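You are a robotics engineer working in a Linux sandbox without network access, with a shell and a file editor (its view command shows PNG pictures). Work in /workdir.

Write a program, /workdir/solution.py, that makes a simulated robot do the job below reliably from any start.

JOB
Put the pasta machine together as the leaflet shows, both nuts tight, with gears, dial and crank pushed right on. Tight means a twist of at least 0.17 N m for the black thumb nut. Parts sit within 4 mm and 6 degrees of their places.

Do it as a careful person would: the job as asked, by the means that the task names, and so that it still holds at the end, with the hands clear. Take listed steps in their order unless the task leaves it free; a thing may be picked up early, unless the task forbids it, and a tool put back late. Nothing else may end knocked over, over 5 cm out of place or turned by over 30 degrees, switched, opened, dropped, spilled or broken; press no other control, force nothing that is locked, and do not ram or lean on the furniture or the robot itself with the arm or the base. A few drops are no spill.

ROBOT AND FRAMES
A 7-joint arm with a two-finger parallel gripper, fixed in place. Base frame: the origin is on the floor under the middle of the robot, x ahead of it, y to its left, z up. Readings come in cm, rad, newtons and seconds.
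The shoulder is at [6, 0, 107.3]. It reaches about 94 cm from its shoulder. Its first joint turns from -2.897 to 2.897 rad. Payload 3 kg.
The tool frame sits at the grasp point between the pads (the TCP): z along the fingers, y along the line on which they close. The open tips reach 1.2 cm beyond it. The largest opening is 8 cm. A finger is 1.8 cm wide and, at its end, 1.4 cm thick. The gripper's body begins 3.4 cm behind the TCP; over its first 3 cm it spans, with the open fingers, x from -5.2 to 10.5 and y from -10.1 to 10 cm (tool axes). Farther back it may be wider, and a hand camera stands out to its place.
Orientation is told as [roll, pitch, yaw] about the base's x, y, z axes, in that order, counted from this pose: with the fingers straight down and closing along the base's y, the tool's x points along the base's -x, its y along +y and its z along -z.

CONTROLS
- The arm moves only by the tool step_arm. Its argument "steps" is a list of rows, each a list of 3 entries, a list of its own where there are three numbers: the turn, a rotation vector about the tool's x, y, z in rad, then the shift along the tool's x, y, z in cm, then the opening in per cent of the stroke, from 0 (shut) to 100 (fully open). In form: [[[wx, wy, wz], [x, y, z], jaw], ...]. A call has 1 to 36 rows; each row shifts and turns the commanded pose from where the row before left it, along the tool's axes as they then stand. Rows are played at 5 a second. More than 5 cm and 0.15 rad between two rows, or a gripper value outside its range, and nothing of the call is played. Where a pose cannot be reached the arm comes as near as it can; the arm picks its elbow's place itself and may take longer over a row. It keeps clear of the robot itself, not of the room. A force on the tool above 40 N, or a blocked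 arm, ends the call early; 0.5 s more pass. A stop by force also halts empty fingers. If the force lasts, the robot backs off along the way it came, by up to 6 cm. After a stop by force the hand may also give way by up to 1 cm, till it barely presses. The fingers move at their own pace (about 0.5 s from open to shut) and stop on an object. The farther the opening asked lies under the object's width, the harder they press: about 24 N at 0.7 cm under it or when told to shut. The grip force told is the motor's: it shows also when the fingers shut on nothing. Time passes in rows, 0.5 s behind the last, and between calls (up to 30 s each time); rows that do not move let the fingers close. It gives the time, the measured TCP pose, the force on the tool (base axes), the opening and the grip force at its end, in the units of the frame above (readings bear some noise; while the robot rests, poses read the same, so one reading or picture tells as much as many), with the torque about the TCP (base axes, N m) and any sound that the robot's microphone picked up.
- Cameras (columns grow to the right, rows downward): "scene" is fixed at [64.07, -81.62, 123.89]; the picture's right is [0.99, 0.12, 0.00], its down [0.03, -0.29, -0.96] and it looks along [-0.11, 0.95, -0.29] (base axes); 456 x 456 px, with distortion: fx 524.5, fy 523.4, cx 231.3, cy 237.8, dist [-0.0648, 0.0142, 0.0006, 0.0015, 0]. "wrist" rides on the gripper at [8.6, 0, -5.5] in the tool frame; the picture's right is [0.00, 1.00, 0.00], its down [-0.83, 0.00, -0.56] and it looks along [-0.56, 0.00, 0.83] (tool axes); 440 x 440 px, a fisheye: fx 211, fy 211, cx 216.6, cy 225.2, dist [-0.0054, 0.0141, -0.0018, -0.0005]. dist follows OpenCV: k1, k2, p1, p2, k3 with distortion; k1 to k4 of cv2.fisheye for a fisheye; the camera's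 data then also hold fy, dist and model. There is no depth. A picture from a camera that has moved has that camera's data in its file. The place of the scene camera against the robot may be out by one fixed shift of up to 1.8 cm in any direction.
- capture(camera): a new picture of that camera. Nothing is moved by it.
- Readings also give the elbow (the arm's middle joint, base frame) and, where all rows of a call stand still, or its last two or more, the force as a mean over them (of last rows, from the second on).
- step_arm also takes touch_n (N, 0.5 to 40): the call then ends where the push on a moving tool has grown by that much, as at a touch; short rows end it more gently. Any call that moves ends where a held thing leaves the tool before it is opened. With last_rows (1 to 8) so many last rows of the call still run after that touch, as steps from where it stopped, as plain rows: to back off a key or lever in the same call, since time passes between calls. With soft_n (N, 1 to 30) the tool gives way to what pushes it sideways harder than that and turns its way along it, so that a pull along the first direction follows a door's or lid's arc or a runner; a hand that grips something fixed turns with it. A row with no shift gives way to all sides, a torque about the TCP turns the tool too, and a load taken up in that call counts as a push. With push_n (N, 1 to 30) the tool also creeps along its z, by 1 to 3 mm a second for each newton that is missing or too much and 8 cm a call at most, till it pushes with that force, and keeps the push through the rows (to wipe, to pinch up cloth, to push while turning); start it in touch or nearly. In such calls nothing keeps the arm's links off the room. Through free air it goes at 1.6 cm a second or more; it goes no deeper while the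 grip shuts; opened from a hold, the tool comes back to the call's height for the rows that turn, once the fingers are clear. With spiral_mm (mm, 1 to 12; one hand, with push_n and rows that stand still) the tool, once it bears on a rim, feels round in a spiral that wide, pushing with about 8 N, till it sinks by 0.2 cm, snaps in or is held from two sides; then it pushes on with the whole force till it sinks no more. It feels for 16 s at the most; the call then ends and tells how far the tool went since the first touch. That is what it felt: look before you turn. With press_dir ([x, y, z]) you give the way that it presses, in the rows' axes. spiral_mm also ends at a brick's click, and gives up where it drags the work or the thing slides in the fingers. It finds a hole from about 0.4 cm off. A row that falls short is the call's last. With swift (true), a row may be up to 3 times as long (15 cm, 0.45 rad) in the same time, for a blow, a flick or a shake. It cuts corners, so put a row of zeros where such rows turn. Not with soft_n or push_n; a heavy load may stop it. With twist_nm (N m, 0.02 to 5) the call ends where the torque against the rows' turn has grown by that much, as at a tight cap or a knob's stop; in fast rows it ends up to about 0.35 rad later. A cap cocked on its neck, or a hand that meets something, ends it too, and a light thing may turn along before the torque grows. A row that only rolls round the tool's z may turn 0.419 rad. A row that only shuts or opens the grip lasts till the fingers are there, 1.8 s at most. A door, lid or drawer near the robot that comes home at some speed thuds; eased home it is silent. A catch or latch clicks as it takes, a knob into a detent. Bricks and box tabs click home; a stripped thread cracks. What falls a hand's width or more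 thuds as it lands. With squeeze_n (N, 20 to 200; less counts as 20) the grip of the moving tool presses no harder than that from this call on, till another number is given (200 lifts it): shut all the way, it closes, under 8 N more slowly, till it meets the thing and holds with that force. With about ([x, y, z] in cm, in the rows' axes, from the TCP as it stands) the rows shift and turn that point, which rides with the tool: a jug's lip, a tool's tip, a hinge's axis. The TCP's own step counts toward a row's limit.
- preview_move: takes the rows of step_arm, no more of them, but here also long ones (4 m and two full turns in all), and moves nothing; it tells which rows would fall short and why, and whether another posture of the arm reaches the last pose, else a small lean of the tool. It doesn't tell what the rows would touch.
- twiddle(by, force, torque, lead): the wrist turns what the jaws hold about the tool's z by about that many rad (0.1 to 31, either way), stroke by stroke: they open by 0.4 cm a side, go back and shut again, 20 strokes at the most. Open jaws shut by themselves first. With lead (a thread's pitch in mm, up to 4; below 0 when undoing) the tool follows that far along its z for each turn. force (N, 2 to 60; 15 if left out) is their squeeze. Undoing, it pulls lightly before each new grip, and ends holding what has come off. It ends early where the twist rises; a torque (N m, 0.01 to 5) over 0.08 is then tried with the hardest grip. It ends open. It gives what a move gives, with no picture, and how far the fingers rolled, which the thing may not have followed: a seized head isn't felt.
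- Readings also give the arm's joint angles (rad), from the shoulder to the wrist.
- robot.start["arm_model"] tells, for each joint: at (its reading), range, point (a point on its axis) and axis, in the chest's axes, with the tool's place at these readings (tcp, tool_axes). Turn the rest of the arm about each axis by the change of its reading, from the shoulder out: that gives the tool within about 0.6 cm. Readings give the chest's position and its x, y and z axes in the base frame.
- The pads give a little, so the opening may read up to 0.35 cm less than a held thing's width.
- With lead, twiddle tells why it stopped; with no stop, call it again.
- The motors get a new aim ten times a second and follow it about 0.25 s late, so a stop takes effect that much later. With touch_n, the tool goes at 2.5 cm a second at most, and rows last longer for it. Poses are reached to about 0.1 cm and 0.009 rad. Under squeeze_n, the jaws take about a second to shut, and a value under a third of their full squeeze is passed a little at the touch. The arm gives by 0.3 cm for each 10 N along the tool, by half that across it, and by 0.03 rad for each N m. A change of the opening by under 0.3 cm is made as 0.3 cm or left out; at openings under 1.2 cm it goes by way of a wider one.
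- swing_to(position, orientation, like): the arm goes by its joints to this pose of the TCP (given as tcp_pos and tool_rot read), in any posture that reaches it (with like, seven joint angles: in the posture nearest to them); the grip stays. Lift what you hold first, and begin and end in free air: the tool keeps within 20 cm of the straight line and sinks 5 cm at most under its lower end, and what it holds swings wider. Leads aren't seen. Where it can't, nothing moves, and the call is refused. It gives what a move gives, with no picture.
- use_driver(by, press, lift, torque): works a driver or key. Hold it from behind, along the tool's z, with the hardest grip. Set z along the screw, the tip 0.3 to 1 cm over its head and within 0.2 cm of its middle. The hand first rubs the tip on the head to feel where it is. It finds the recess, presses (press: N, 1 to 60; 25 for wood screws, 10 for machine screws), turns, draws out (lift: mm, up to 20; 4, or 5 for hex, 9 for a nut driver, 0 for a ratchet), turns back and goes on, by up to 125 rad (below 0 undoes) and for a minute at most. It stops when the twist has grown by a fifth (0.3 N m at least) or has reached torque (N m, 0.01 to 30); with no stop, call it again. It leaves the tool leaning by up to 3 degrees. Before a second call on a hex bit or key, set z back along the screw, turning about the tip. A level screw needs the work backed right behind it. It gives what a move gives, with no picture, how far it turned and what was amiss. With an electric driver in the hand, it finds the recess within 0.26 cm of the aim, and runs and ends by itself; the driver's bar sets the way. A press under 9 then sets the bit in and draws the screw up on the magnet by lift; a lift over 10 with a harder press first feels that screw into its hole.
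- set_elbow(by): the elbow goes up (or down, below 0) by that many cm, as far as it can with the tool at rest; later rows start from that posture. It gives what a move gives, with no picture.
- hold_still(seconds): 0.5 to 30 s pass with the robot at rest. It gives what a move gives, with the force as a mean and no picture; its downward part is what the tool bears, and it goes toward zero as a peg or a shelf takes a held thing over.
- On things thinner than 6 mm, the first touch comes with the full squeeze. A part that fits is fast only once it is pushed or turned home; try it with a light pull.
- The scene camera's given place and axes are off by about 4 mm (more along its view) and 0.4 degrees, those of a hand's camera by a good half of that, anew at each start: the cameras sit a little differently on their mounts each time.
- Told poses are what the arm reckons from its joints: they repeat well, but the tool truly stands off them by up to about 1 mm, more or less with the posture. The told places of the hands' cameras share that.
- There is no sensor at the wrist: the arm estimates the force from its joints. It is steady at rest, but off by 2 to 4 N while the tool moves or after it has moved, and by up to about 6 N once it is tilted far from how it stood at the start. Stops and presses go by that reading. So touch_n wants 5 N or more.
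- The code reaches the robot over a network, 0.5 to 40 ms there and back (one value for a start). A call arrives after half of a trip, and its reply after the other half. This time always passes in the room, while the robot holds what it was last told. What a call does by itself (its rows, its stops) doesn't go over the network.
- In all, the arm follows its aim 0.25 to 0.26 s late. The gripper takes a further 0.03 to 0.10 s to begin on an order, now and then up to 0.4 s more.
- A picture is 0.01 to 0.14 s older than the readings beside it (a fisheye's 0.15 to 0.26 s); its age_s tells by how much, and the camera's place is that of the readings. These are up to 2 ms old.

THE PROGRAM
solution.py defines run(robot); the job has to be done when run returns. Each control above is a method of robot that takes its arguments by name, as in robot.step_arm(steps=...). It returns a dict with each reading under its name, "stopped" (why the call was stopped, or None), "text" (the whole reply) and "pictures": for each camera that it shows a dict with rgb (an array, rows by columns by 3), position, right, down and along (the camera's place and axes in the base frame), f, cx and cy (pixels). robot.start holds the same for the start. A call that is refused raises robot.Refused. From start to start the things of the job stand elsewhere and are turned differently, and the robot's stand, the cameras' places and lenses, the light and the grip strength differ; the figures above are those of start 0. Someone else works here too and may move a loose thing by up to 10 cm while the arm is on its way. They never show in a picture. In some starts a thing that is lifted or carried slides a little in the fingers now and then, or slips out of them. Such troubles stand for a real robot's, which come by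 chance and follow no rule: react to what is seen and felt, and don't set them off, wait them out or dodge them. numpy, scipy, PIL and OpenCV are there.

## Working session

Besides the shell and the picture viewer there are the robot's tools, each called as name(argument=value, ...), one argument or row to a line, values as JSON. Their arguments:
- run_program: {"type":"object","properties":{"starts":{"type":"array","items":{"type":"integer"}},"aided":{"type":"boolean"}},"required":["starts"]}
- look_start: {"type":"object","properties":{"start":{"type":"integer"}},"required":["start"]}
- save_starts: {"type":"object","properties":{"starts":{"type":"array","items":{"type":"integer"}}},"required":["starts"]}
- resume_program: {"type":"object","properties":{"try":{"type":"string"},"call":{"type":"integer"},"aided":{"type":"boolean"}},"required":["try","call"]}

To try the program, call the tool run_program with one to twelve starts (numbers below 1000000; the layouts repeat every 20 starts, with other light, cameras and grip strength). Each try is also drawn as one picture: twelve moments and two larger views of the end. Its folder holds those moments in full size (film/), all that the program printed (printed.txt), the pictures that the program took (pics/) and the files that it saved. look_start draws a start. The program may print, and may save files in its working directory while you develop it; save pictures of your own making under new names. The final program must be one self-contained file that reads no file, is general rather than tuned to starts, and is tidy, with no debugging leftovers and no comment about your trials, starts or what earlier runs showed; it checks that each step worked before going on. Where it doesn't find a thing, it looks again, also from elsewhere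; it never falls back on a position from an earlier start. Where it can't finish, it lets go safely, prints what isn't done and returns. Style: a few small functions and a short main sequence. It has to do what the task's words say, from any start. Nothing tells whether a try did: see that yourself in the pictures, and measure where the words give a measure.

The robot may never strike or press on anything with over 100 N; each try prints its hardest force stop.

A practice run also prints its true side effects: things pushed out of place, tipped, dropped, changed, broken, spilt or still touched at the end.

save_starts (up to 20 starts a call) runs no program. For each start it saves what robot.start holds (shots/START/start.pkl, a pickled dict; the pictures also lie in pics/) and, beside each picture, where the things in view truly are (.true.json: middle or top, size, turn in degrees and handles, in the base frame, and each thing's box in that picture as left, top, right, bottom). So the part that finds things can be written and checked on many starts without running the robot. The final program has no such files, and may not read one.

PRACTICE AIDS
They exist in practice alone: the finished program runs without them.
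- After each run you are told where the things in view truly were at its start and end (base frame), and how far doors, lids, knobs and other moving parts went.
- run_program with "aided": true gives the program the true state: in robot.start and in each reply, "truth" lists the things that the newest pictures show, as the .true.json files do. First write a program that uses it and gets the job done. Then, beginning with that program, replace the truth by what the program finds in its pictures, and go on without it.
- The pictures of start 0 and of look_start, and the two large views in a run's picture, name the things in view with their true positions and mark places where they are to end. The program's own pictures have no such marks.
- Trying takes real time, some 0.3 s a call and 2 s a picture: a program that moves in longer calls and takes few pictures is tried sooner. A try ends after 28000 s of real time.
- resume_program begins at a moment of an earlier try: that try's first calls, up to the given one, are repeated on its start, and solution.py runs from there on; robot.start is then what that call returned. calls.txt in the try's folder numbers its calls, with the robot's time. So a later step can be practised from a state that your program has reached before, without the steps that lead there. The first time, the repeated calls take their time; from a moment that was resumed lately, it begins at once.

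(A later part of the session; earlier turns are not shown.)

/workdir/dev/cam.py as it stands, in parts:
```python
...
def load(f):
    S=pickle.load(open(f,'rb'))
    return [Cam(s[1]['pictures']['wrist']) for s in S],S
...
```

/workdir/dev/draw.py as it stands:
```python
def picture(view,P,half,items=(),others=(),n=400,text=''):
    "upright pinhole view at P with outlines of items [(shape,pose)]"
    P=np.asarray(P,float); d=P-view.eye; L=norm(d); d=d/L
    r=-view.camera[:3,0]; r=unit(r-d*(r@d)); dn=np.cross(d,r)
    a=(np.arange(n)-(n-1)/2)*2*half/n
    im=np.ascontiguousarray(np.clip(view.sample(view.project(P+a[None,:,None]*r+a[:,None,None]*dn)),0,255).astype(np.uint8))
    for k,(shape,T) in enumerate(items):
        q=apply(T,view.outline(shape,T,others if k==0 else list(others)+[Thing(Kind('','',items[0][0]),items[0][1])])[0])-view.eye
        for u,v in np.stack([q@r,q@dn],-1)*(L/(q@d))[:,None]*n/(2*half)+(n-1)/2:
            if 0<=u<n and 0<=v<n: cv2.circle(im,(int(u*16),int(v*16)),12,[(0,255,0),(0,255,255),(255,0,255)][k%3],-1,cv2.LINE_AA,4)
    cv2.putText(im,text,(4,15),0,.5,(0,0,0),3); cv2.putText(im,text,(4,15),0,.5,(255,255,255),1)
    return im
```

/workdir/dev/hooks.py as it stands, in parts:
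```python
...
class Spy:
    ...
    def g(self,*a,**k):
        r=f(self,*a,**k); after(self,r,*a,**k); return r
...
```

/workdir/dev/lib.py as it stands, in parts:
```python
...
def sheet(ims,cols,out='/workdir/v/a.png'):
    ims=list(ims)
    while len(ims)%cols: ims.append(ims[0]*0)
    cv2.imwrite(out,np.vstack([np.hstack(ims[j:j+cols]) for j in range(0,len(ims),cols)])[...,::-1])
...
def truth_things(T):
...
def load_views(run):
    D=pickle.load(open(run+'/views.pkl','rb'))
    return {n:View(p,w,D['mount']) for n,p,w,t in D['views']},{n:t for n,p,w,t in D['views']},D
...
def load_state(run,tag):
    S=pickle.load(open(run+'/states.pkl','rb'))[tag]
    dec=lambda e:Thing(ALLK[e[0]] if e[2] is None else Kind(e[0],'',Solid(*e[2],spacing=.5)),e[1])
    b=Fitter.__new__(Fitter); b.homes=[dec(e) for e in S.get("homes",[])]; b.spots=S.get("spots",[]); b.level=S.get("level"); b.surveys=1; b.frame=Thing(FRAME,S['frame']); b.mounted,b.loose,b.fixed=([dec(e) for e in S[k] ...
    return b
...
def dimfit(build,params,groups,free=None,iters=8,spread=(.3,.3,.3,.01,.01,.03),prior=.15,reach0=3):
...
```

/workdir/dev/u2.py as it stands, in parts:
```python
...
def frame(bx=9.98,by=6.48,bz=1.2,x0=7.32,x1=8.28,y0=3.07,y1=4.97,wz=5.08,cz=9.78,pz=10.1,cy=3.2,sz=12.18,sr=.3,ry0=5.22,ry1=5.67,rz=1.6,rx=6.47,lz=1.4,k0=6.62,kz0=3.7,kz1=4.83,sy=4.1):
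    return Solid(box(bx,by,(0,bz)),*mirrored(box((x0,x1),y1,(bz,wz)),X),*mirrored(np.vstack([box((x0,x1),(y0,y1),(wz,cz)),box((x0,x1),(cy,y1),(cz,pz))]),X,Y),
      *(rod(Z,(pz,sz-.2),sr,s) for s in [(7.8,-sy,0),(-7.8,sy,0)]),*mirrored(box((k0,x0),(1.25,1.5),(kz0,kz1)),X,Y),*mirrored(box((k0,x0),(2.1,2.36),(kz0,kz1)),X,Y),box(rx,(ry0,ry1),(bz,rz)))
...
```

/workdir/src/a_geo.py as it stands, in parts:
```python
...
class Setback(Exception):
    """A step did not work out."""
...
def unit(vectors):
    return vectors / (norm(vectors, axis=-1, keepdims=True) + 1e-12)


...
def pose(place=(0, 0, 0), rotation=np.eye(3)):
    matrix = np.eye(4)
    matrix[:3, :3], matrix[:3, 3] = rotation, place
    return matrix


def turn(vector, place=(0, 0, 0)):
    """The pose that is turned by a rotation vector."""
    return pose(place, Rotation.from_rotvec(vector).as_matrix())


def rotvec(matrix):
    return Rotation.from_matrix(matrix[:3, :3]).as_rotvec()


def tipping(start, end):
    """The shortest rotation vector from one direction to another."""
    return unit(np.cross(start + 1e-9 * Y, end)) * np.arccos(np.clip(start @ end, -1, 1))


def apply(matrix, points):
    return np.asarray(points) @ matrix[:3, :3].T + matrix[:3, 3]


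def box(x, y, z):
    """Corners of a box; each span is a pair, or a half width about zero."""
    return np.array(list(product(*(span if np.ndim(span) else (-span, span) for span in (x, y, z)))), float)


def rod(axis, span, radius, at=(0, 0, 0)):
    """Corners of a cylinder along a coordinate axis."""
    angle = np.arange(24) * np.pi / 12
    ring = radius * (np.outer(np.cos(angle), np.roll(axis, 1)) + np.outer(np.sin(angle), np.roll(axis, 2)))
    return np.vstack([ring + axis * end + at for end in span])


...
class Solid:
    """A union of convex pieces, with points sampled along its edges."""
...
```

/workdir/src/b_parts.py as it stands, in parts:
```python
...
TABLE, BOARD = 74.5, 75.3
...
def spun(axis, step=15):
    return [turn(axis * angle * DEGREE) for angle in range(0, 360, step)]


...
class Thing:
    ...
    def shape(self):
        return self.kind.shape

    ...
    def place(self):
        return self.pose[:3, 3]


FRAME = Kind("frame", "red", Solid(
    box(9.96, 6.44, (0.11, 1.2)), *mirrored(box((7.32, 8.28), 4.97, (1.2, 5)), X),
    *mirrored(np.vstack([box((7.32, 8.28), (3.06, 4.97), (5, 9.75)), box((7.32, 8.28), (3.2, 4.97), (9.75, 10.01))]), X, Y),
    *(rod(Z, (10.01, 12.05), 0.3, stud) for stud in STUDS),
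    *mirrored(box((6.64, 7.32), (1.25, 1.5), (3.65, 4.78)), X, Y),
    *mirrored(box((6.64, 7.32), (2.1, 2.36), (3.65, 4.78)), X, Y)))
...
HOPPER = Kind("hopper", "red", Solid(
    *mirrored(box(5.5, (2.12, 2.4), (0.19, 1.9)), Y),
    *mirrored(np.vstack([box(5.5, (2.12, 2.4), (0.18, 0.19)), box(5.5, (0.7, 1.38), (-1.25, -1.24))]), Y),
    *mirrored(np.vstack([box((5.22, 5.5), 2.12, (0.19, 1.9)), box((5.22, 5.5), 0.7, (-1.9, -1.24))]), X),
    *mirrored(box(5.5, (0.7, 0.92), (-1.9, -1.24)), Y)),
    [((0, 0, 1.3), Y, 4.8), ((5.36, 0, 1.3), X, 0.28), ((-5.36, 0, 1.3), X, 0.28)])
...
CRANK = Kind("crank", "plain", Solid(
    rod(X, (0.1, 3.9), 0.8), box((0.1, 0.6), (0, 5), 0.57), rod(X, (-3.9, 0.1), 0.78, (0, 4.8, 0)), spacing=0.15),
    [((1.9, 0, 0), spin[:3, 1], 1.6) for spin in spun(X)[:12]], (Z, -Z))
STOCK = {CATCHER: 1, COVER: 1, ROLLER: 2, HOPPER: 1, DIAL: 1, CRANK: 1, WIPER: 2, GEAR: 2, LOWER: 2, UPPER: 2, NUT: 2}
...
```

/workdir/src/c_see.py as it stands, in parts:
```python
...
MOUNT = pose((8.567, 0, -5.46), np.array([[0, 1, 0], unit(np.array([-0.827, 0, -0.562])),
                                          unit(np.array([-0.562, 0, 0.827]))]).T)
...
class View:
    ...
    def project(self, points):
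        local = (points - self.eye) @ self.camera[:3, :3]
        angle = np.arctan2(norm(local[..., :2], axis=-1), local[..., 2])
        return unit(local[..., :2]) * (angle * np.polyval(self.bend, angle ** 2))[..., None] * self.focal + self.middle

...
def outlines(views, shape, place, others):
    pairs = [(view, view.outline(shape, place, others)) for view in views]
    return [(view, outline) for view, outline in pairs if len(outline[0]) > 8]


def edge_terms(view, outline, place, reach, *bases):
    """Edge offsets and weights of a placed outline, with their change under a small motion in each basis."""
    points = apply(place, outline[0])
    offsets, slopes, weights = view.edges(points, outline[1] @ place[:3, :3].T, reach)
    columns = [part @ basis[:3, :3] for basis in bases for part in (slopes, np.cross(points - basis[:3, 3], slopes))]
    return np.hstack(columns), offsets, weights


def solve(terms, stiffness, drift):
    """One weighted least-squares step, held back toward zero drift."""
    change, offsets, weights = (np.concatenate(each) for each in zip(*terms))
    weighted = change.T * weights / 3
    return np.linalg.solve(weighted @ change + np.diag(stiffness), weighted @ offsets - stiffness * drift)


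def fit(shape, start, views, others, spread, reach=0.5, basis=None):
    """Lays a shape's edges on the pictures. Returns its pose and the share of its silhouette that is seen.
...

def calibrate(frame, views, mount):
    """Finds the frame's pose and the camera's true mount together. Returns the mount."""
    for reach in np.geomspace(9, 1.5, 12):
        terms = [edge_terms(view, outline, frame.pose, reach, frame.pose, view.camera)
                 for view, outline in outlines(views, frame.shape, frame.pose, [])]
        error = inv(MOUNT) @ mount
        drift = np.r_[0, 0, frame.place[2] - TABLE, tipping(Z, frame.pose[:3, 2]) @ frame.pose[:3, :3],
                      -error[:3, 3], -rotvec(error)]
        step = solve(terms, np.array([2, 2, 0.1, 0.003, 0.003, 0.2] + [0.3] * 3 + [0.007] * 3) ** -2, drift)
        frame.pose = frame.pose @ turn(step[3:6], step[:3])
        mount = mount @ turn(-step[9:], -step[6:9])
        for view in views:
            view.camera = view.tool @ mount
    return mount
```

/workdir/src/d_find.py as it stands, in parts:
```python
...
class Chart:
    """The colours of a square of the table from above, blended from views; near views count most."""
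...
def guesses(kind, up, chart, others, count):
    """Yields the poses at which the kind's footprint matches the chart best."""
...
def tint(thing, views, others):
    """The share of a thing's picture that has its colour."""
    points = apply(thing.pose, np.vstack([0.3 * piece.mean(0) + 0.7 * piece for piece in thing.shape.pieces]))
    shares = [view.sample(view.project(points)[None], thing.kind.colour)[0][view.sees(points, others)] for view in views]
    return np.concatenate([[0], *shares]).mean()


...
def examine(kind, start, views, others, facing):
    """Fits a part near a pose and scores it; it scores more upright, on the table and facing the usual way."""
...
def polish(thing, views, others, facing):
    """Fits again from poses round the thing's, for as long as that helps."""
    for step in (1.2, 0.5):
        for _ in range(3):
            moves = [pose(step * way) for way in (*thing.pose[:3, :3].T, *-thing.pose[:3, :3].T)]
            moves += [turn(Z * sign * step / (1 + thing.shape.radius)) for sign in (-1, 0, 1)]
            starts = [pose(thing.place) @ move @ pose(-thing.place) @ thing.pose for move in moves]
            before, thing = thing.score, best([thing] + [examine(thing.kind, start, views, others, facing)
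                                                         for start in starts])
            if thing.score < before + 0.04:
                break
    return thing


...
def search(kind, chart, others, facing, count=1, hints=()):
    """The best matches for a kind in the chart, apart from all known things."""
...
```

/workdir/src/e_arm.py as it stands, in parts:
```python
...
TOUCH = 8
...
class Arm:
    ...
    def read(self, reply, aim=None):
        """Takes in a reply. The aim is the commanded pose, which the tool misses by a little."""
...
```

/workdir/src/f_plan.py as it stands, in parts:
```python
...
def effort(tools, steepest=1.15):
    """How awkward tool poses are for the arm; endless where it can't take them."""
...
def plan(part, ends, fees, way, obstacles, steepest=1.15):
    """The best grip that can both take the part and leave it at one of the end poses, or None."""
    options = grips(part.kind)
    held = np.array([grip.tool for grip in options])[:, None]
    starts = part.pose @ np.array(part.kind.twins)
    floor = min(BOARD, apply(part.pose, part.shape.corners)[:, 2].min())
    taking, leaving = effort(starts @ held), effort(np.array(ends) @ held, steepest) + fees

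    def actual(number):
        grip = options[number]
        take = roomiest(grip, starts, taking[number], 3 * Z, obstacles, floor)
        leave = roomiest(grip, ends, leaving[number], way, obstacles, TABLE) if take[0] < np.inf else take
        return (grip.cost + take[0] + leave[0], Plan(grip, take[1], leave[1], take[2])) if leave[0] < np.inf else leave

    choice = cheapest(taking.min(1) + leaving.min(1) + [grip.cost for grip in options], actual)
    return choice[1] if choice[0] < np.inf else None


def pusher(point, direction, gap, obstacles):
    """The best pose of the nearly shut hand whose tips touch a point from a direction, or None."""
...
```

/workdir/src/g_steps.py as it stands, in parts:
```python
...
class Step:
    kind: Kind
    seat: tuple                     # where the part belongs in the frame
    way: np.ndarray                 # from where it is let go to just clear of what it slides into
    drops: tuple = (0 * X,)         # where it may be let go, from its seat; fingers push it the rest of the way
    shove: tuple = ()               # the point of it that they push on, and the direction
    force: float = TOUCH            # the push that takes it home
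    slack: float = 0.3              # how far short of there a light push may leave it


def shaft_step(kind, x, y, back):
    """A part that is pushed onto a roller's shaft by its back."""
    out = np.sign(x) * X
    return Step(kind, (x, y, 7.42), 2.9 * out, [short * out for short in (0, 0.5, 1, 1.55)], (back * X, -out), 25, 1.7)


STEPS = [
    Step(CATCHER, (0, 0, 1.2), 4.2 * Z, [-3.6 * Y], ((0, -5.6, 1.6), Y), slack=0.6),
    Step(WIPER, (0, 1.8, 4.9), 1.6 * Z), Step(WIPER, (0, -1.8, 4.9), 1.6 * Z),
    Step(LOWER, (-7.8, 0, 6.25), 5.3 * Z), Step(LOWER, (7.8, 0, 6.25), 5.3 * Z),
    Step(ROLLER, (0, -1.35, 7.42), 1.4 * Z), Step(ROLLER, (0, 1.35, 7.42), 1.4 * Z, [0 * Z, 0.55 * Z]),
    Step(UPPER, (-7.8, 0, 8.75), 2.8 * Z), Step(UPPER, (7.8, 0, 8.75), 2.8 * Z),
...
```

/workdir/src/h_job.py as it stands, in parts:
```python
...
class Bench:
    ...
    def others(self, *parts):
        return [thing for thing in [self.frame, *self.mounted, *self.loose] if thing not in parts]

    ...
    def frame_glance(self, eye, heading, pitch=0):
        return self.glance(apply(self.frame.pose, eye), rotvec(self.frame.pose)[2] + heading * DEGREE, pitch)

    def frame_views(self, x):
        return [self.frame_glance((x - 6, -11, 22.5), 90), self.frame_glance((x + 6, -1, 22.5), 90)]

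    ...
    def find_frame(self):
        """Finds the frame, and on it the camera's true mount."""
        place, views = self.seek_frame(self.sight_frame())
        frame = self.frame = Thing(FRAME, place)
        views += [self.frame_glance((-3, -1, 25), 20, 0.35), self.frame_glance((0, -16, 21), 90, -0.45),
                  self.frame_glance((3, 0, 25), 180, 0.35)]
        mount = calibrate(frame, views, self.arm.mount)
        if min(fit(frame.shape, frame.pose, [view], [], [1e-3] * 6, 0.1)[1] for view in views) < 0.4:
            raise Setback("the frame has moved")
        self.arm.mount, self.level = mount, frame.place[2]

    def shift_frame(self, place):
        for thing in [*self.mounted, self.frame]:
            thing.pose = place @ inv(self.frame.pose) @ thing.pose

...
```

View /workdir/v/a.png

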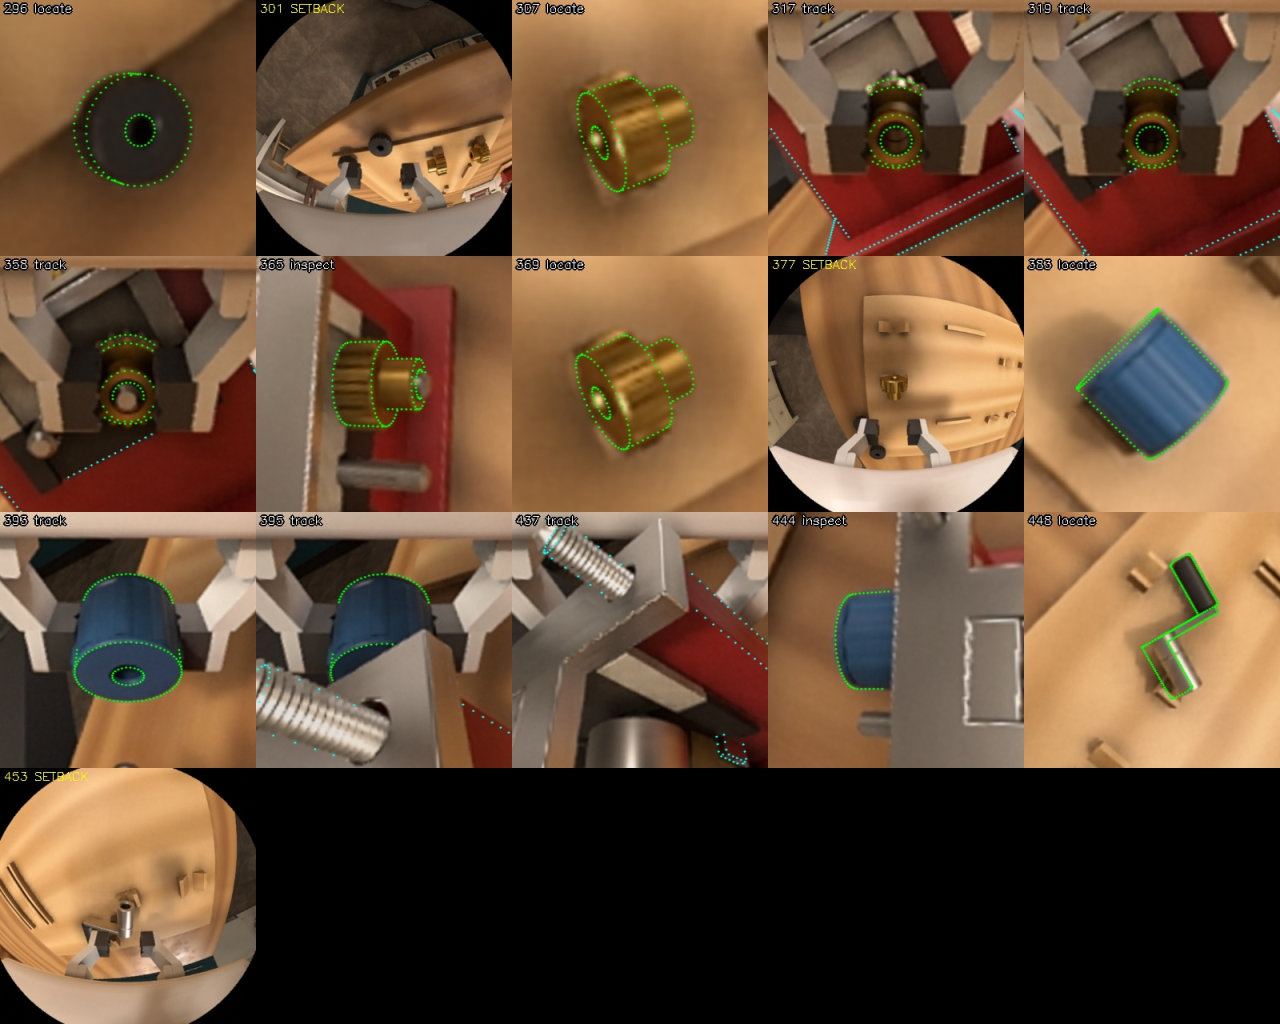

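```bash
cd /workdir
cat > /tmp/a.py <<'E'
exec(open('/workdir/dev/lib.py').read())
V,T,D=load_views('runs/020_start25'); ns=sorted(V); print(ns[:8])
views=[V[n] for n in ns[1:6]]
f=search(FRAME,Chart(views[:2],np.array([48.5,34.2,75]),24),[],0*X)[0]; print(f.place,f.score,np.degrees(rotvec(f.pose)))
f.pose=turn(Z*rotvec(f.pose)[2],np.r_[f.place[:2],74.5]); m=calibrate(f,views,MOUNT); print(f.place,(inv(MOUNT)@m)[:3,3],np.degrees(rotvec(inv(MOUNT)@m)))
print([round(fit(f.shape,f.pose,[v],[],[1e-3]*6,0.1)[1],2) for v in views])
ims=[picture(v,f.place+5*Z,13,[(f.shape,f.pose)],[],320) for v in views]
V,T,D=load_views('runs/021_start22'); b=load_state('runs/020_start22',13)
c=[p for p in b.loose if p.kind is CRANK][0]; print('survey',c.place)
tr=[t for t in truth_things(T[448]) if t.kind is CRANK][0]; print('true',tr.place)
views=[V[446],V[448]]
for s in (tr.pose,c.pose,pose(-.9*Z)@tr.pose):
    e=examine(CRANK,s,views,b.others(c),b.frame.pose[:3,0]); print(e.place,e.score,tint(e,views,[]))
e=examine(CRANK,tr.pose,views,b.others(c),b.frame.pose[:3,0])
ims+=[picture(v,e.place+2.4*e.pose[:3,1],6,[(e.shape,e.pose)],[],320) for v in views+[V[451]]]
sheet(ims,4)
b.mounted.append(Thing(HOPPER,b.frame.pose@pose((0,0,11.7))))
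for st in STEPS[13:]:
    for gap in (0,1.,1.2):
        t=pusher(apply(b.frame.pose,np.add(st.seat,st.shove[0])),b.frame.pose[:3,:3]@st.shove[1],gap,[b.frame]+b.mounted+b.fixed)
        print(st.kind.name,gap,None if t is None else ((inv(b.frame.pose)@t)[:3,2].round(2),(inv(b.frame.pose)@t)[:3,1].round(2)),end='; ')
    b.mounted.append(Thing(st.kind,b.frame.pose@pose(st.seat))); print()
E
OMP_NUM_THREADS=1 python3 /tmp/a.py
```

```text
[1, 3, 5, 7, 9, 11, 14, 16]
[47.872 33.656 74.748] 0.603435890981835 [  0.303   0.222 116.929]
[48.164 33.855 74.449] [-0.13   0.169  0.371] [0.062 0.144 0.022]
[np.float64(0.77), np.float64(0.79), np.float64(0.36), np.float64(0.7), np.float64(0.22)]
survey [ 8.91  58.166 76.898]
true [ 9.207 59.324 76.8  ]
[ 9.29  59.289 76.625] 0.5094195704474888 0.6716617650285786
[ 8.823 58.202 76.884] 0.28057849308173427 0.4065799439818466
[ 9.225 59.249 76.006] 0.6127830890115642 0.7671897270879374
gear 0 None; gear 1.0 None; gear 1.2 (array([-0.26, -0.  , -0.96]), array([ 0., -1.,  0.])); 
gear 0 None; gear 1.0 None; gear 1.2 (array([-0.5 , -0.  , -0.87]), array([ 0., -1.,  0.])); 
dial 0 (array([ 0.26, -0.  , -0.96]), array([-0., -1.,  0.])); dial 1.0 (array([ 0.26, -0.  , -0.96]), array([-0., -1.,  0.])); dial 1.2 (array([ 0.26, -0.  , -0.96]), array([-0., -1.,  0.])); 
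crank 0 (array([ 0.26, -0.  , -0.96]), array([-0., -1.,  0.])); crank 1.0 (array([ 0.26, -0.  , -0.96]), array([-0., -1.,  0.])); crank 1.2 (array([ 0.26, -0.  , -0.96]), array([-0., -1.,  0.])); 
```

View /workdir/v/a.png

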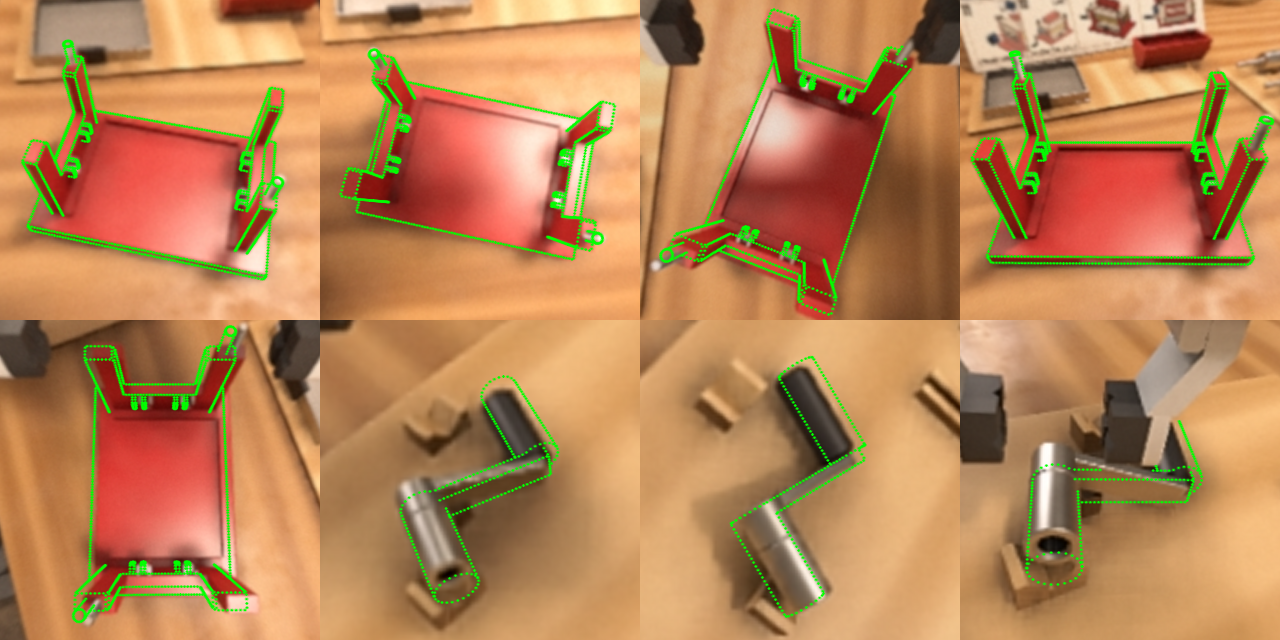

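```bash
cd /workdir; cat > /tmp/a.py <<'E'
exec(open('/workdir/dev/lib.py').read())
import json
for s in range(0,20,3):
    for f in glob.glob('shots/%d/pics/*scene*.true.json'%s)[:1]:
        J=json.load(open(f)); J=J if isinstance(J,list) else J.get('things',J)
        print(s,[{k:v for k,v in t.items() if k not in('name','box')} for t in J if 'crank' in t['name']])
V,T,D=load_views('runs/021_start22'); b=load_state('runs/020_start22',13)
tr=[t for t in truth_things(T[448]) if t.kind is CRANK][0]
views=[V[446],V[448],V[451]]; R=[]
for rx in (-.4,-.2,0,.2):
  for ry in (-.3,-.15,0,.15):
    for dz in (-.6,0,.6):
        p,s=fit(CRANK.shape,pose(dz*Z)@tr.pose@turn((rx,ry,0)),views,[],[.5,.5,.5,.2,.2,.15],.6); R.append((s,p))
R.sort(key=lambda r:-r[0])
for s,p in R[:5]: print('%.2f'%s,p[:3,3],p[2,:3])
p=R[0][1]
def build(a=.1,b=3.9,r=.8,c=.1,d=.6,h=.57,e=-3.9,q=.78,L=4.8,M=5): return Solid(rod(X,(a,b),r),box((c,d),(0,M),h),rod(X,(e,c),q,(0,L,0)),spacing=.1)
G=[[views,p,[]]]; P=dimfit(build,dict(a=.1,b=3.9,r=.8,c=.1,d=.6,h=.57,e=-3.9,q=.78,L=4.8,M=5),G,spread=(.3,.3,.3,.1,.1,.1)); p=G[0][1]; print(p[:3,3],p[2,:3])
sheet([picture(v,p[:3,3]+2.4*p[:3,1],5,[(build(**P),p)],[],400) for v in views],3)
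E
OMP_NUM_THREADS=1 python3 /tmp/a.py
```

```text
0 [{'centre': [19.0, 67.7, 76.9], 'size': [6.4, 1.6, 7.8], 'yaw': -136.0, 'tilt': 90, 'foot_top_z': [76.1, 77.7]}]
3 [{'centre': [24.5, 61.9, 76.9], 'size': [6.4, 1.6, 7.8], 'yaw': -127.0, 'tilt': 90, 'foot_top_z': [76.1, 77.7]}]
6 [{'centre': [28.3, 63.5, 76.9], 'size': [6.4, 1.6, 7.8], 'yaw': -135.0, 'tilt': 90, 'foot_top_z': [76.1, 77.7]}]
9 [{'centre': [13.3, 70.3, 76.9], 'size': [6.4, 1.6, 7.8], 'yaw': -133.0, 'tilt': 90, 'foot_top_z': [76.1, 77.7]}]
12 [{'centre': [10.5, 66.7, 76.9], 'size': [6.4, 1.6, 7.8], 'yaw': -134.0, 'tilt': 90, 'foot_top_z': [76.1, 77.7]}]
15 [{'centre': [7.1, 70.6, 76.9], 'size': [6.4, 1.6, 7.8], 'yaw': -135.0, 'tilt': 90, 'foot_top_z': [76.1, 77.7]}]
18 [{'centre': [21.2, 63.5, 76.9], 'size': [6.4, 1.6, 7.8], 'yaw': -135.0, 'tilt': 90, 'foot_top_z': [76.1, 77.7]}]
0.79 [ 9.263 59.341 77.543] [-0.013 -0.285  0.958]
0.78 [ 9.253 59.375 77.483] [ 0.011 -0.276  0.961]
0.77 [ 9.25  59.369 77.514] [ 0.006 -0.277  0.961]
0.74 [ 9.278 59.281 77.581] [-0.04  -0.289  0.956]
0.65 [ 9.188 59.269 76.986] [-0.023 -0.174  0.985]
a=0.113(0.073) b=3.831(0.075) r=0.804(0.013) c=0.108(0.070) d=0.579(0.070) h=0.556(0.022) e=-3.821(0.082) q=0.766(0.016) L=4.809(0.052) M=4.987(0.058) w 0.532
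[ 9.275 59.305 77.559] [-0.02  -0.285  0.958]
```

View /workdir/v/a.png

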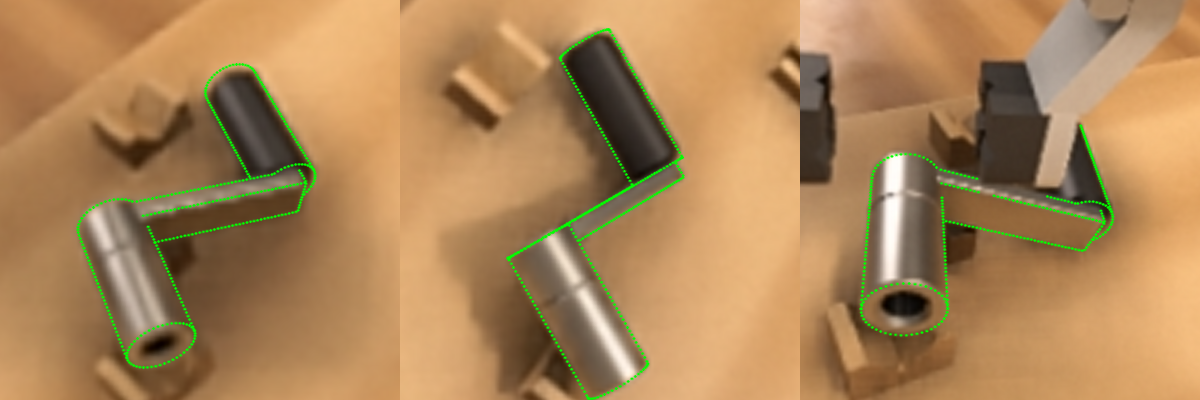

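```bash
cd /workdir; cat > dev/ed.py <<'E'
def sub(f,a,b,n=1):
    f='/workdir/src/'+f if '/' not in f else f
    s=open(f).read(); assert a in s,(f,a); open(f,'w').write(s.replace(a,b,n))
def between(f,a,b,new):
    f='/workdir/src/'+f if '/' not in f else f
    s=open(f).read(); i=s.index(a); j=s.index(b,i) if b else len(s); open(f,'w').write(s[:i]+new+s[j:])
E
python3 - <<'P'
exec(open('/workdir/dev/ed.py').read())
sub('b_parts.py','''rod(X, (0.1, 3.9), 0.8), box((0.1, 0.6), (0, 5), 0.57), rod(X, (-3.9, 0.1), 0.78, (0, 4.8, 0)), spacing=0.15),
    [((1.9, 0, 0), spin[:3, 1], 1.6) for spin in spun(X)[:12]], (Z, -Z))''','''rod(X, (0.1, 3.87), 0.8), rod(X, (1.5, 3.9), 0.46), box((0.1, 0.6), (0, 5), 0.56),
    rod(X, (-3.85, 0.1), 0.77, (0, 4.8, 0)), spacing=0.15),
    [((x, 0, 0), spin[:3, 1], 1.6) for x in (1.7, 2.7) for spin in spun(X)[:12]],
    (Z, unit(Z - 0.3 * Y), unit(Z + 0.3 * Y), -Z))''')
between('c_see.py','def calibrate',None,'''def calibrate(place, views):
    """Finds the frame's pose and the camera's true mount together. Returns how well each view agrees, and the two."""
    mount = MOUNT
    for reach in np.geomspace(6, 1.5, 10):
        for view in views:
            view.camera = view.tool @ mount
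        terms = [edge_terms(view, outline, place, reach, place, view.camera)
                 for view, outline in outlines(views, FRAME.shape, place, [])]
        error = inv(MOUNT) @ mount
        drift = np.r_[0, 0, place[2, 3] - TABLE, tipping(Z, place[:3, 2]) @ place[:3, :3], -error[:3, 3], -rotvec(error)]
        step = solve(terms, np.array([2, 2, 0.1, 0.003, 0.003, 0.2] + [0.2] * 3 + [0.007] * 3) ** -2, drift)
        place, mount = place @ turn(step[3:6], step[:3]), mount @ turn(-step[9:], -step[6:9])
    return [fit(FRAME.shape, place, [view], [], [1e-3] * 6, 0.1)[1] for view in views], place, mount


''')
sub('h_job.py','''        frame = self.frame = Thing(FRAME, place)
''','''        self.frame = Thing(FRAME, place)
''')
between('h_job.py','        mount = calibrate(frame','    def shift_frame','''        results = [calibrate(place @ pose((x, y, 0)), views) for x, y in product((0, -0.6, 0.6), repeat=2)]
        scores, place, mount = max(results, key=lambda result: sum(result[0]))
        if min(scores) < 0.4:
            raise Setback("the frame has moved")
        self.frame.pose, self.arm.mount, self.level = place, mount, place[2, 3]

''')
sub('h_job.py','''        return [self.frame_glance((x - 6, -11, 22.5), 90), self.frame_glance((x + 6, -1, 22.5), 90)]''',
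'''        return [self.frame_glance((x, -12, 22.5), 90), self.frame_glance((x + np.copysign(8, x), 0, 22.5), 90)]''')
between('d_find.py','            moves = [pose(step * way)','            before, thing','''            moves = [move for way in (X, Y, Z, -X, -Y, -Z)
                     for move in (pose(step * way), turn(way * step / (1 + thing.shape.radius)))]
            starts = [thing.pose] + [thing.pose @ move for move in moves]
''')
sub('f_plan.py','''    taking, leaving = effort(starts @ held), effort(np.array(ends) @ held, steepest) + fees
''','''    tips = (starts @ held)[..., 2, :] @ (0, 0, 1.2, 1) - abs((starts @ held)[..., 2, :2]) @ (0.9, 2.5)
    taking, leaving = effort(starts @ held) + 0.4 * (tips < BOARD), effort(np.array(ends) @ held, steepest) + fees
''')
sub('g_steps.py','(back * X, -out), 25, 1.7)','(back * X, -out), 1.2, 0.5)')
sub('g_steps.py','    force: float = TOUCH            # the push that takes it home\n','    gap: float = 0                  # their opening, to pass a shaft\n')
P
cat > /tmp/a.py <<'E'
exec(open('/workdir/dev/lib.py').read())
for run in ('020_start25','020_start22','018_start24'):
    V,T,D=load_views('runs/'+run); ns=sorted(V); views=[V[n] for n in ns[1:6]]
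    for v in views: v.camera=v.tool@MOUNT
    tr=[t for t in truth_things(T[ns[2]]) if t.kind is FRAME][0]
    f=search(FRAME,Chart(views[:2],tr.place,24),[],0*X)[0]; P=turn(Z*rotvec(f.pose)[2],np.r_[f.place[:2],74.5]); t=time.time()
    R=[calibrate(P@pose((x,y,0)),views) for x,y in product((0,-.6,.6),repeat=2)]
    s,p,m=max(R,key=lambda r:sum(r[0])); print(run,f.place-tr.place,np.round([sum(r[0]) for r in R],1),np.array(s),p[:3,3]-tr.place,(inv(MOUNT)@m)[:3,3],'%.0fs'%(time.time()-t))
E
OMP_NUM_THREADS=1 python3 /tmp/a.py; cat dev/t4.py
```

```text
020_start25 [-0.621 -0.532  0.229] [2.7 3.  1.6 1.4 1.6 1.2 1.6 2.  1.2] [0.795 0.675 0.392 0.636 0.481] [-0.146 -0.071 -0.021] [0.213 0.055 0.489] 6s
020_start22 [ 0.06  -0.338 -0.178] [4.4 2.8 4.4 3.2 1.4 1.6 1.9 1.4 1.6] [0.912 0.88  0.854 0.847 0.889] [-0.003 -0.121  0.017] [ 0.073  0.112 -0.121] 5s
018_start24 [ 0.266 -0.01  -0.286] [4.3 3.9 2.8 3.  1.9 1.5 1.9 1.3 1.7] [0.918 0.783 0.844 0.847 0.891] [ 0.106  0.    -0.089] [ 0.104  0.011 -0.269] 5s
from lib import *
cal=pickle.load(open('cal9.pkl','rb'))
for st in map(int,sys.argv[1:]):
    S=pickle.load(open(f'../runs/009_start{st}/shots.pkl','rb'))
    V=[View(s[1]['pictures']['wrist'],8,cal[st][0]) for s in S[:-1] if s[0]!='cal']
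    TT=truth_things(S[-1][1]['truth']); t0=time.time()
    f=search(FRAME,Chart([View(S[-1][1]['pictures']['wrist'],8,MOUNT)],S[-1][1]['tcp_pos'],55),[],cal[st][1][:3,0])
    print(st,'frame',[(round(float(s),2),(t.place-cal[st][1][:3,3]).round(1)) for s,t in [(t.score,t) for t in f]],'%.0fs'%(time.time()-t0))
    known=[Thing(FRAME,cal[st][1])]; out=[]; ch=Chart(V,known[0].place,58)
    L=find_leaflet(ch,known[0]); known+=L; print('  leaflet',[(apply(inv(known[0].pose),l.place).round(1),l.shape.corners[:,0].max().round(1),np.degrees(rotvec(inv(known[0].pose)@l.pose)[2]).round()) for l in L])
    for k,n in STOCK.items():
        r=[(t.score,t) for t in search(k,ch,known,known[0].pose[:3,0],n)]
        for i,(s,t) in enumerate(r):
            c=[x for x in TT if x.kind is k]
            if c:
                x=min(c,key=lambda x:norm(x.place-t.place)); e='e%.1f y%.0f'%(norm(x.place-t.place),np.degrees(np.arctan2(*(inv(x.pose)@t.pose)[[1,0],0])))
            else: e='z%.1f'%t.place[2]
            out.append('%s%s %.2f %s t%.0f'%('(' if i>=n else '',k.name[:5],s,e,np.degrees(np.arccos(t.pose[2,2].clip(-1,1)))))
        if len(r)<n: out.append('MISSING '+k.name)
        known+=[t for s,t in r[:n]]
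    print('  ',' | '.join(out),'%.0fs'%(time.time()-t0))
```

```bash
cd /workdir; cat > /tmp/a.py <<'E'
exec(open('/workdir/dev/lib.py').read())
for run in ('020_start25',):
    V,T,D=load_views('runs/'+run); ns=sorted(V); views=[V[n] for n in ns[1:6]]
    tr=[t for t in truth_things(T[ns[2]]) if t.kind is FRAME][0]
    s,p,m=calibrate(tr.pose,views); print(np.array(s),p[:3,3]-tr.place,(inv(MOUNT)@m)[:3,3],np.degrees(rotvec(inv(MOUNT)@m)),np.degrees(rotvec(p)))
    ims=[picture(v,p[:3,3]+5*Z,13,[(FRAME.shape,p)],[],400) for v in views[1:5:3]]
    for v in views: v.camera=v.tool@MOUNT
    f=search(FRAME,Chart(views[:2],tr.place,24),[],0*X)[0]; print(f.score,(inv(tr.pose)@f.pose)[:3,3],np.degrees(rotvec(inv(tr.pose)@f.pose)))
    e=examine(FRAME,tr.pose,views[:2],[],0*X); print(e.score,(inv(tr.pose)@e.pose)[:3,3])
    ch=Chart(views[:2],tr.place,24); print([(inv(tr.pose)@g[0])[:3,3] for g in guesses(FRAME,Z,ch,[],3)])
    ims.append(cv2.resize(np.repeat((ch['red'].clip(0,1)*255).astype(np.uint8)[...,None],3,2),(400,400)))
    sheet(ims,3)
E
OMP_NUM_THREADS=1 python3 /tmp/a.py
```

```text
[0.464 0.349 0.308 0.392 0.385] [-0.132 -0.045  0.104] [ 0.117 -0.15   0.018] [-0.954 -0.171  0.259] [ -0.064  -0.002 -63.266]
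0.6064501142690774 [ 0.192 -0.795  0.229] [  0.269   0.216 179.9  ]
0.28328763722040073 [ 0.103 -0.421 -0.031]
[array([-0.454, -0.891, -0.11 ]), array([-4.926, -0.857, -0.11 ]), array([-5.018,  1.715, -0.11 ])]
```

View /workdir/v/a.png

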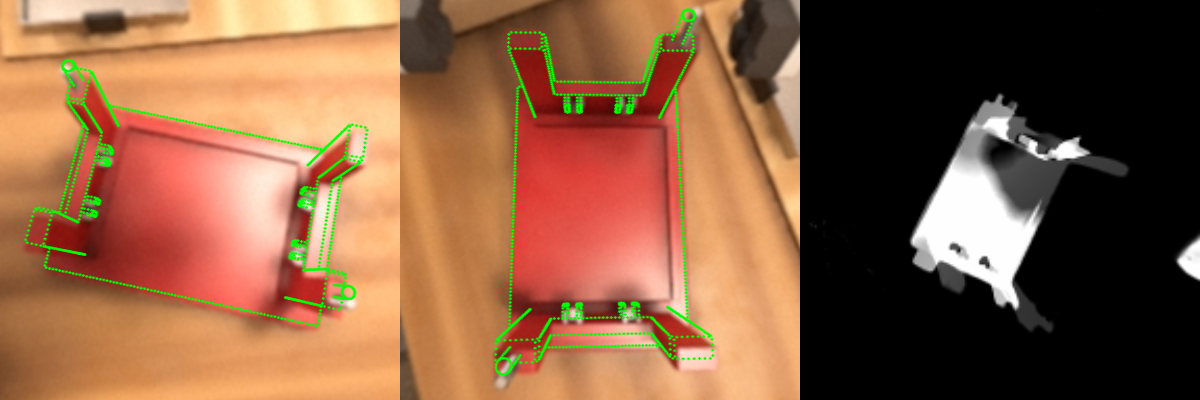

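```bash
cd /workdir; cat > /tmp/a.py <<'E'
exec(open('/workdir/dev/lib.py').read())
from scipy.optimize import least_squares
for run in ('020_start25','020_start22'):
    V,T,D=load_views('runs/'+run); ns=sorted(V); views=[V[n] for n in ns[1:6]]
    tr=[t for t in truth_things(T[ns[2]]) if t.kind is FRAME][0]; P=[]
    for v in views:
        v.camera=v.tool@MOUNT; t=time.time()
        R=[fit(FRAME.shape,v.camera@turn((a,b,0))@inv(v.camera)@tr.pose,[v],[],[.3]*3+[.01]*3,.5) for a,b in product((0,-.015,.015,-.03,.03),repeat=2)]
        p,s=max(R,key=lambda r:r[1]); P.append(p); E=inv(v.camera)@p@inv(tr.pose)@v.camera
        print('%.2f'%s,sum(r[1]>s-.05 for r in R),(inv(v.camera)@p)[:3,3]-(inv(v.camera)@tr.pose)[:3,3],np.degrees(rotvec(E)),v.focal,v.middle,'%.0fs'%(time.time()-t))
    def res(x):
        m=MOUNT@turn(x[3:6],x[:3]); F=tr.pose@turn(x[9:],x[6:9])
        return np.concatenate([(v.project(apply(v.camera@inv(v.tool@m)@F,FRAME.shape.corners[::7]))-v.project(apply(p,FRAME.shape.corners[::7]))).ravel() for v,p in zip(views,P)])
    r=least_squares(res,np.zeros(12)); print(r.x[:3],np.degrees(r.x[3:6]),r.x[6:9],np.degrees(r.x[9:]),np.std(r.fun))
E
OMP_NUM_THREADS=1 python3 /tmp/a.py
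```

```text
0.76 1 [-0.018 -0.564 -0.558] [0.394 0.051 0.135] [211. 211.] [216.6 225.2] 1s
0.78 1 [-0.011 -0.626 -0.692] [0.807 0.124 0.235] [211. 211.] [216.6 225.2] 1s
0.73 2 [-0.211 -0.568 -0.576] [ 0.826 -0.106  0.106] [211. 211.] [216.6 225.2] 1s
0.52 1 [-0.31  -0.863 -0.292] [ 1.664  0.282 -0.014] [211. 211.] [216.6 225.2] 1s
0.70 2 [ 0.049 -0.516 -0.45 ] [1.046 0.538 0.319] [211. 211.] [216.6 225.2] 1s
[0.128 0.342 0.575] [-0.218 -0.067  0.383] [ 0.006 -0.163 -0.175] [-0.663 -0.237 -0.659] 0.8583646815113056
0.91 2 [-0.291 -0.285  0.016] [ 0.335 -0.076  0.106] [211. 211.] [216.6 225.2] 1s
0.89 3 [-0.289 -0.252  0.001] [ 0.035 -0.5   -0.216] [211. 211.] [216.6 225.2] 1s
0.86 5 [-0.309 -0.17   0.104] [-0.024 -0.297  0.037] [211. 211.] [216.6 225.2] 1s
0.86 4 [-0.196 -0.219  0.005] [-0.025 -0.203  0.042] [211. 211.] [216.6 225.2] 1s
0.92 4 [-0.07  -0.242  0.041] [ 0.521 -0.28   0.039] [211. 211.] [216.6 225.2] 1s
[ 0.062  0.115 -0.108] [-0.142  0.29  -0.159] [ 0.045 -0.109  0.014] [ 0.101 -0.096  0.125] 0.11965629565749353
```

```bash
cd /workdir; cat > /tmp/a.py <<'E'
exec(open('/workdir/dev/lib.py').read())
def cal(place,mount,views,r0=6,n=10,sp=0.4):
    for reach in np.geomspace(r0, 1.5, n):
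        for view in views: view.camera = view.tool @ mount
        terms = [edge_terms(view, outline, place, reach, place, view.camera) for view, outline in outlines(views, FRAME.shape, place, [])]
        error = inv(MOUNT) @ mount
        drift = np.r_[0, 0, place[2, 3] - TABLE, tipping(Z, place[:3, 2]) @ place[:3, :3], -error[:3, 3], -rotvec(error)]
        step = solve(terms, np.array([2, 2, 0.1, 0.003, 0.003, 0.2] + [sp] * 3 + [0.007] * 3) ** -2, drift)
        place, mount = place @ turn(step[3:6], step[:3]), mount @ turn(-step[9:], -step[6:9])
    return [fit(FRAME.shape, place, [view], [], [1e-3] * 6, 0.1)[1] for view in views], place, mount
V,T,D=load_views('runs/020_start25'); ns=sorted(V); views=[V[n] for n in ns[1:6]]
tr=[t for t in truth_things(T[ns[2]]) if t.kind is FRAME][0]
p,m=tr.pose,MOUNT@pose((.13,.45,.57))
for k in range(3):
    s,p,m=cal(p,m,views); print(np.array(s),p[:3,3]-tr.place,(inv(MOUNT)@m)[:3,3],np.degrees(rotvec(inv(MOUNT)@m)))
sheet([picture(v,p[:3,3]+5*Z,13,[(FRAME.shape,p)],[],400) for v in views[1:4]],3)
for r0,n in ((6,30),(12,30),(20,30)):
    s,p,m=cal(tr.pose@pose((.2,-.8,0)),MOUNT,views,r0,n); print(r0,np.array(s),(inv(MOUNT)@m)[:3,3])
c=pickle.load(open('dev/cal9.pkl','rb')); print(np.array([np.r_[(inv(MOUNT)@v[0])[:3,3],np.degrees(rotvec(inv(MOUNT)@v[0]))] for v in c.values()]).round(2))
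E
OMP_NUM_THREADS=1 python3 /tmp/a.py
```

```text
[0.799 0.78  0.817 0.705 0.743] [-0.111 -0.011 -0.   ] [0.162 0.284 0.619] [-0.293 -0.099 -0.06 ]
[0.796 0.783 0.816 0.701 0.743] [-0.111 -0.011 -0.002] [0.162 0.285 0.62 ] [-0.29  -0.099 -0.06 ]
[0.795 0.78  0.817 0.705 0.741] [-0.111 -0.011 -0.002] [0.162 0.285 0.62 ] [-0.29  -0.099 -0.061]
6 [0.765 0.809 0.315 0.704 0.25 ] [-0.17   0.232  0.424]
12 [0.794 0.774 0.816 0.705 0.735] [0.162 0.284 0.618]
20 [0.797 0.777 0.813 0.709 0.742] [0.162 0.285 0.618]
[[ 0.23  0.2   0.32 -0.11  0.12  0.05]
 [ 0.08  0.18 -0.19  0.05  0.22 -0.19]
 [ 0.06  0.16  0.1   0.09  0.31 -0.14]
 [ 0.33  0.07 -0.25 -0.01  0.25 -0.03]
 [ 0.01  0.03 -0.33 -0.1  -0.1   0.1 ]
 [-0.21  0.06  0.36  0.07  0.21  0.09]
 [-0.02 -0.    0.05 -0.09  0.06 -0.04]
 [-0.15  0.16 -0.26  0.02 -0.   -0.34]
 [-0.25 -0.01  0.23 -0.1   0.    0.11]
 [-0.02 -0.04 -0.67 -0.23  0.04  0.15]
 [ 0.1   0.12 -0.02 -0.15  0.15 -0.26]
 [-0.12  0.23 -0.04  0.31  0.08  0.05]]
```

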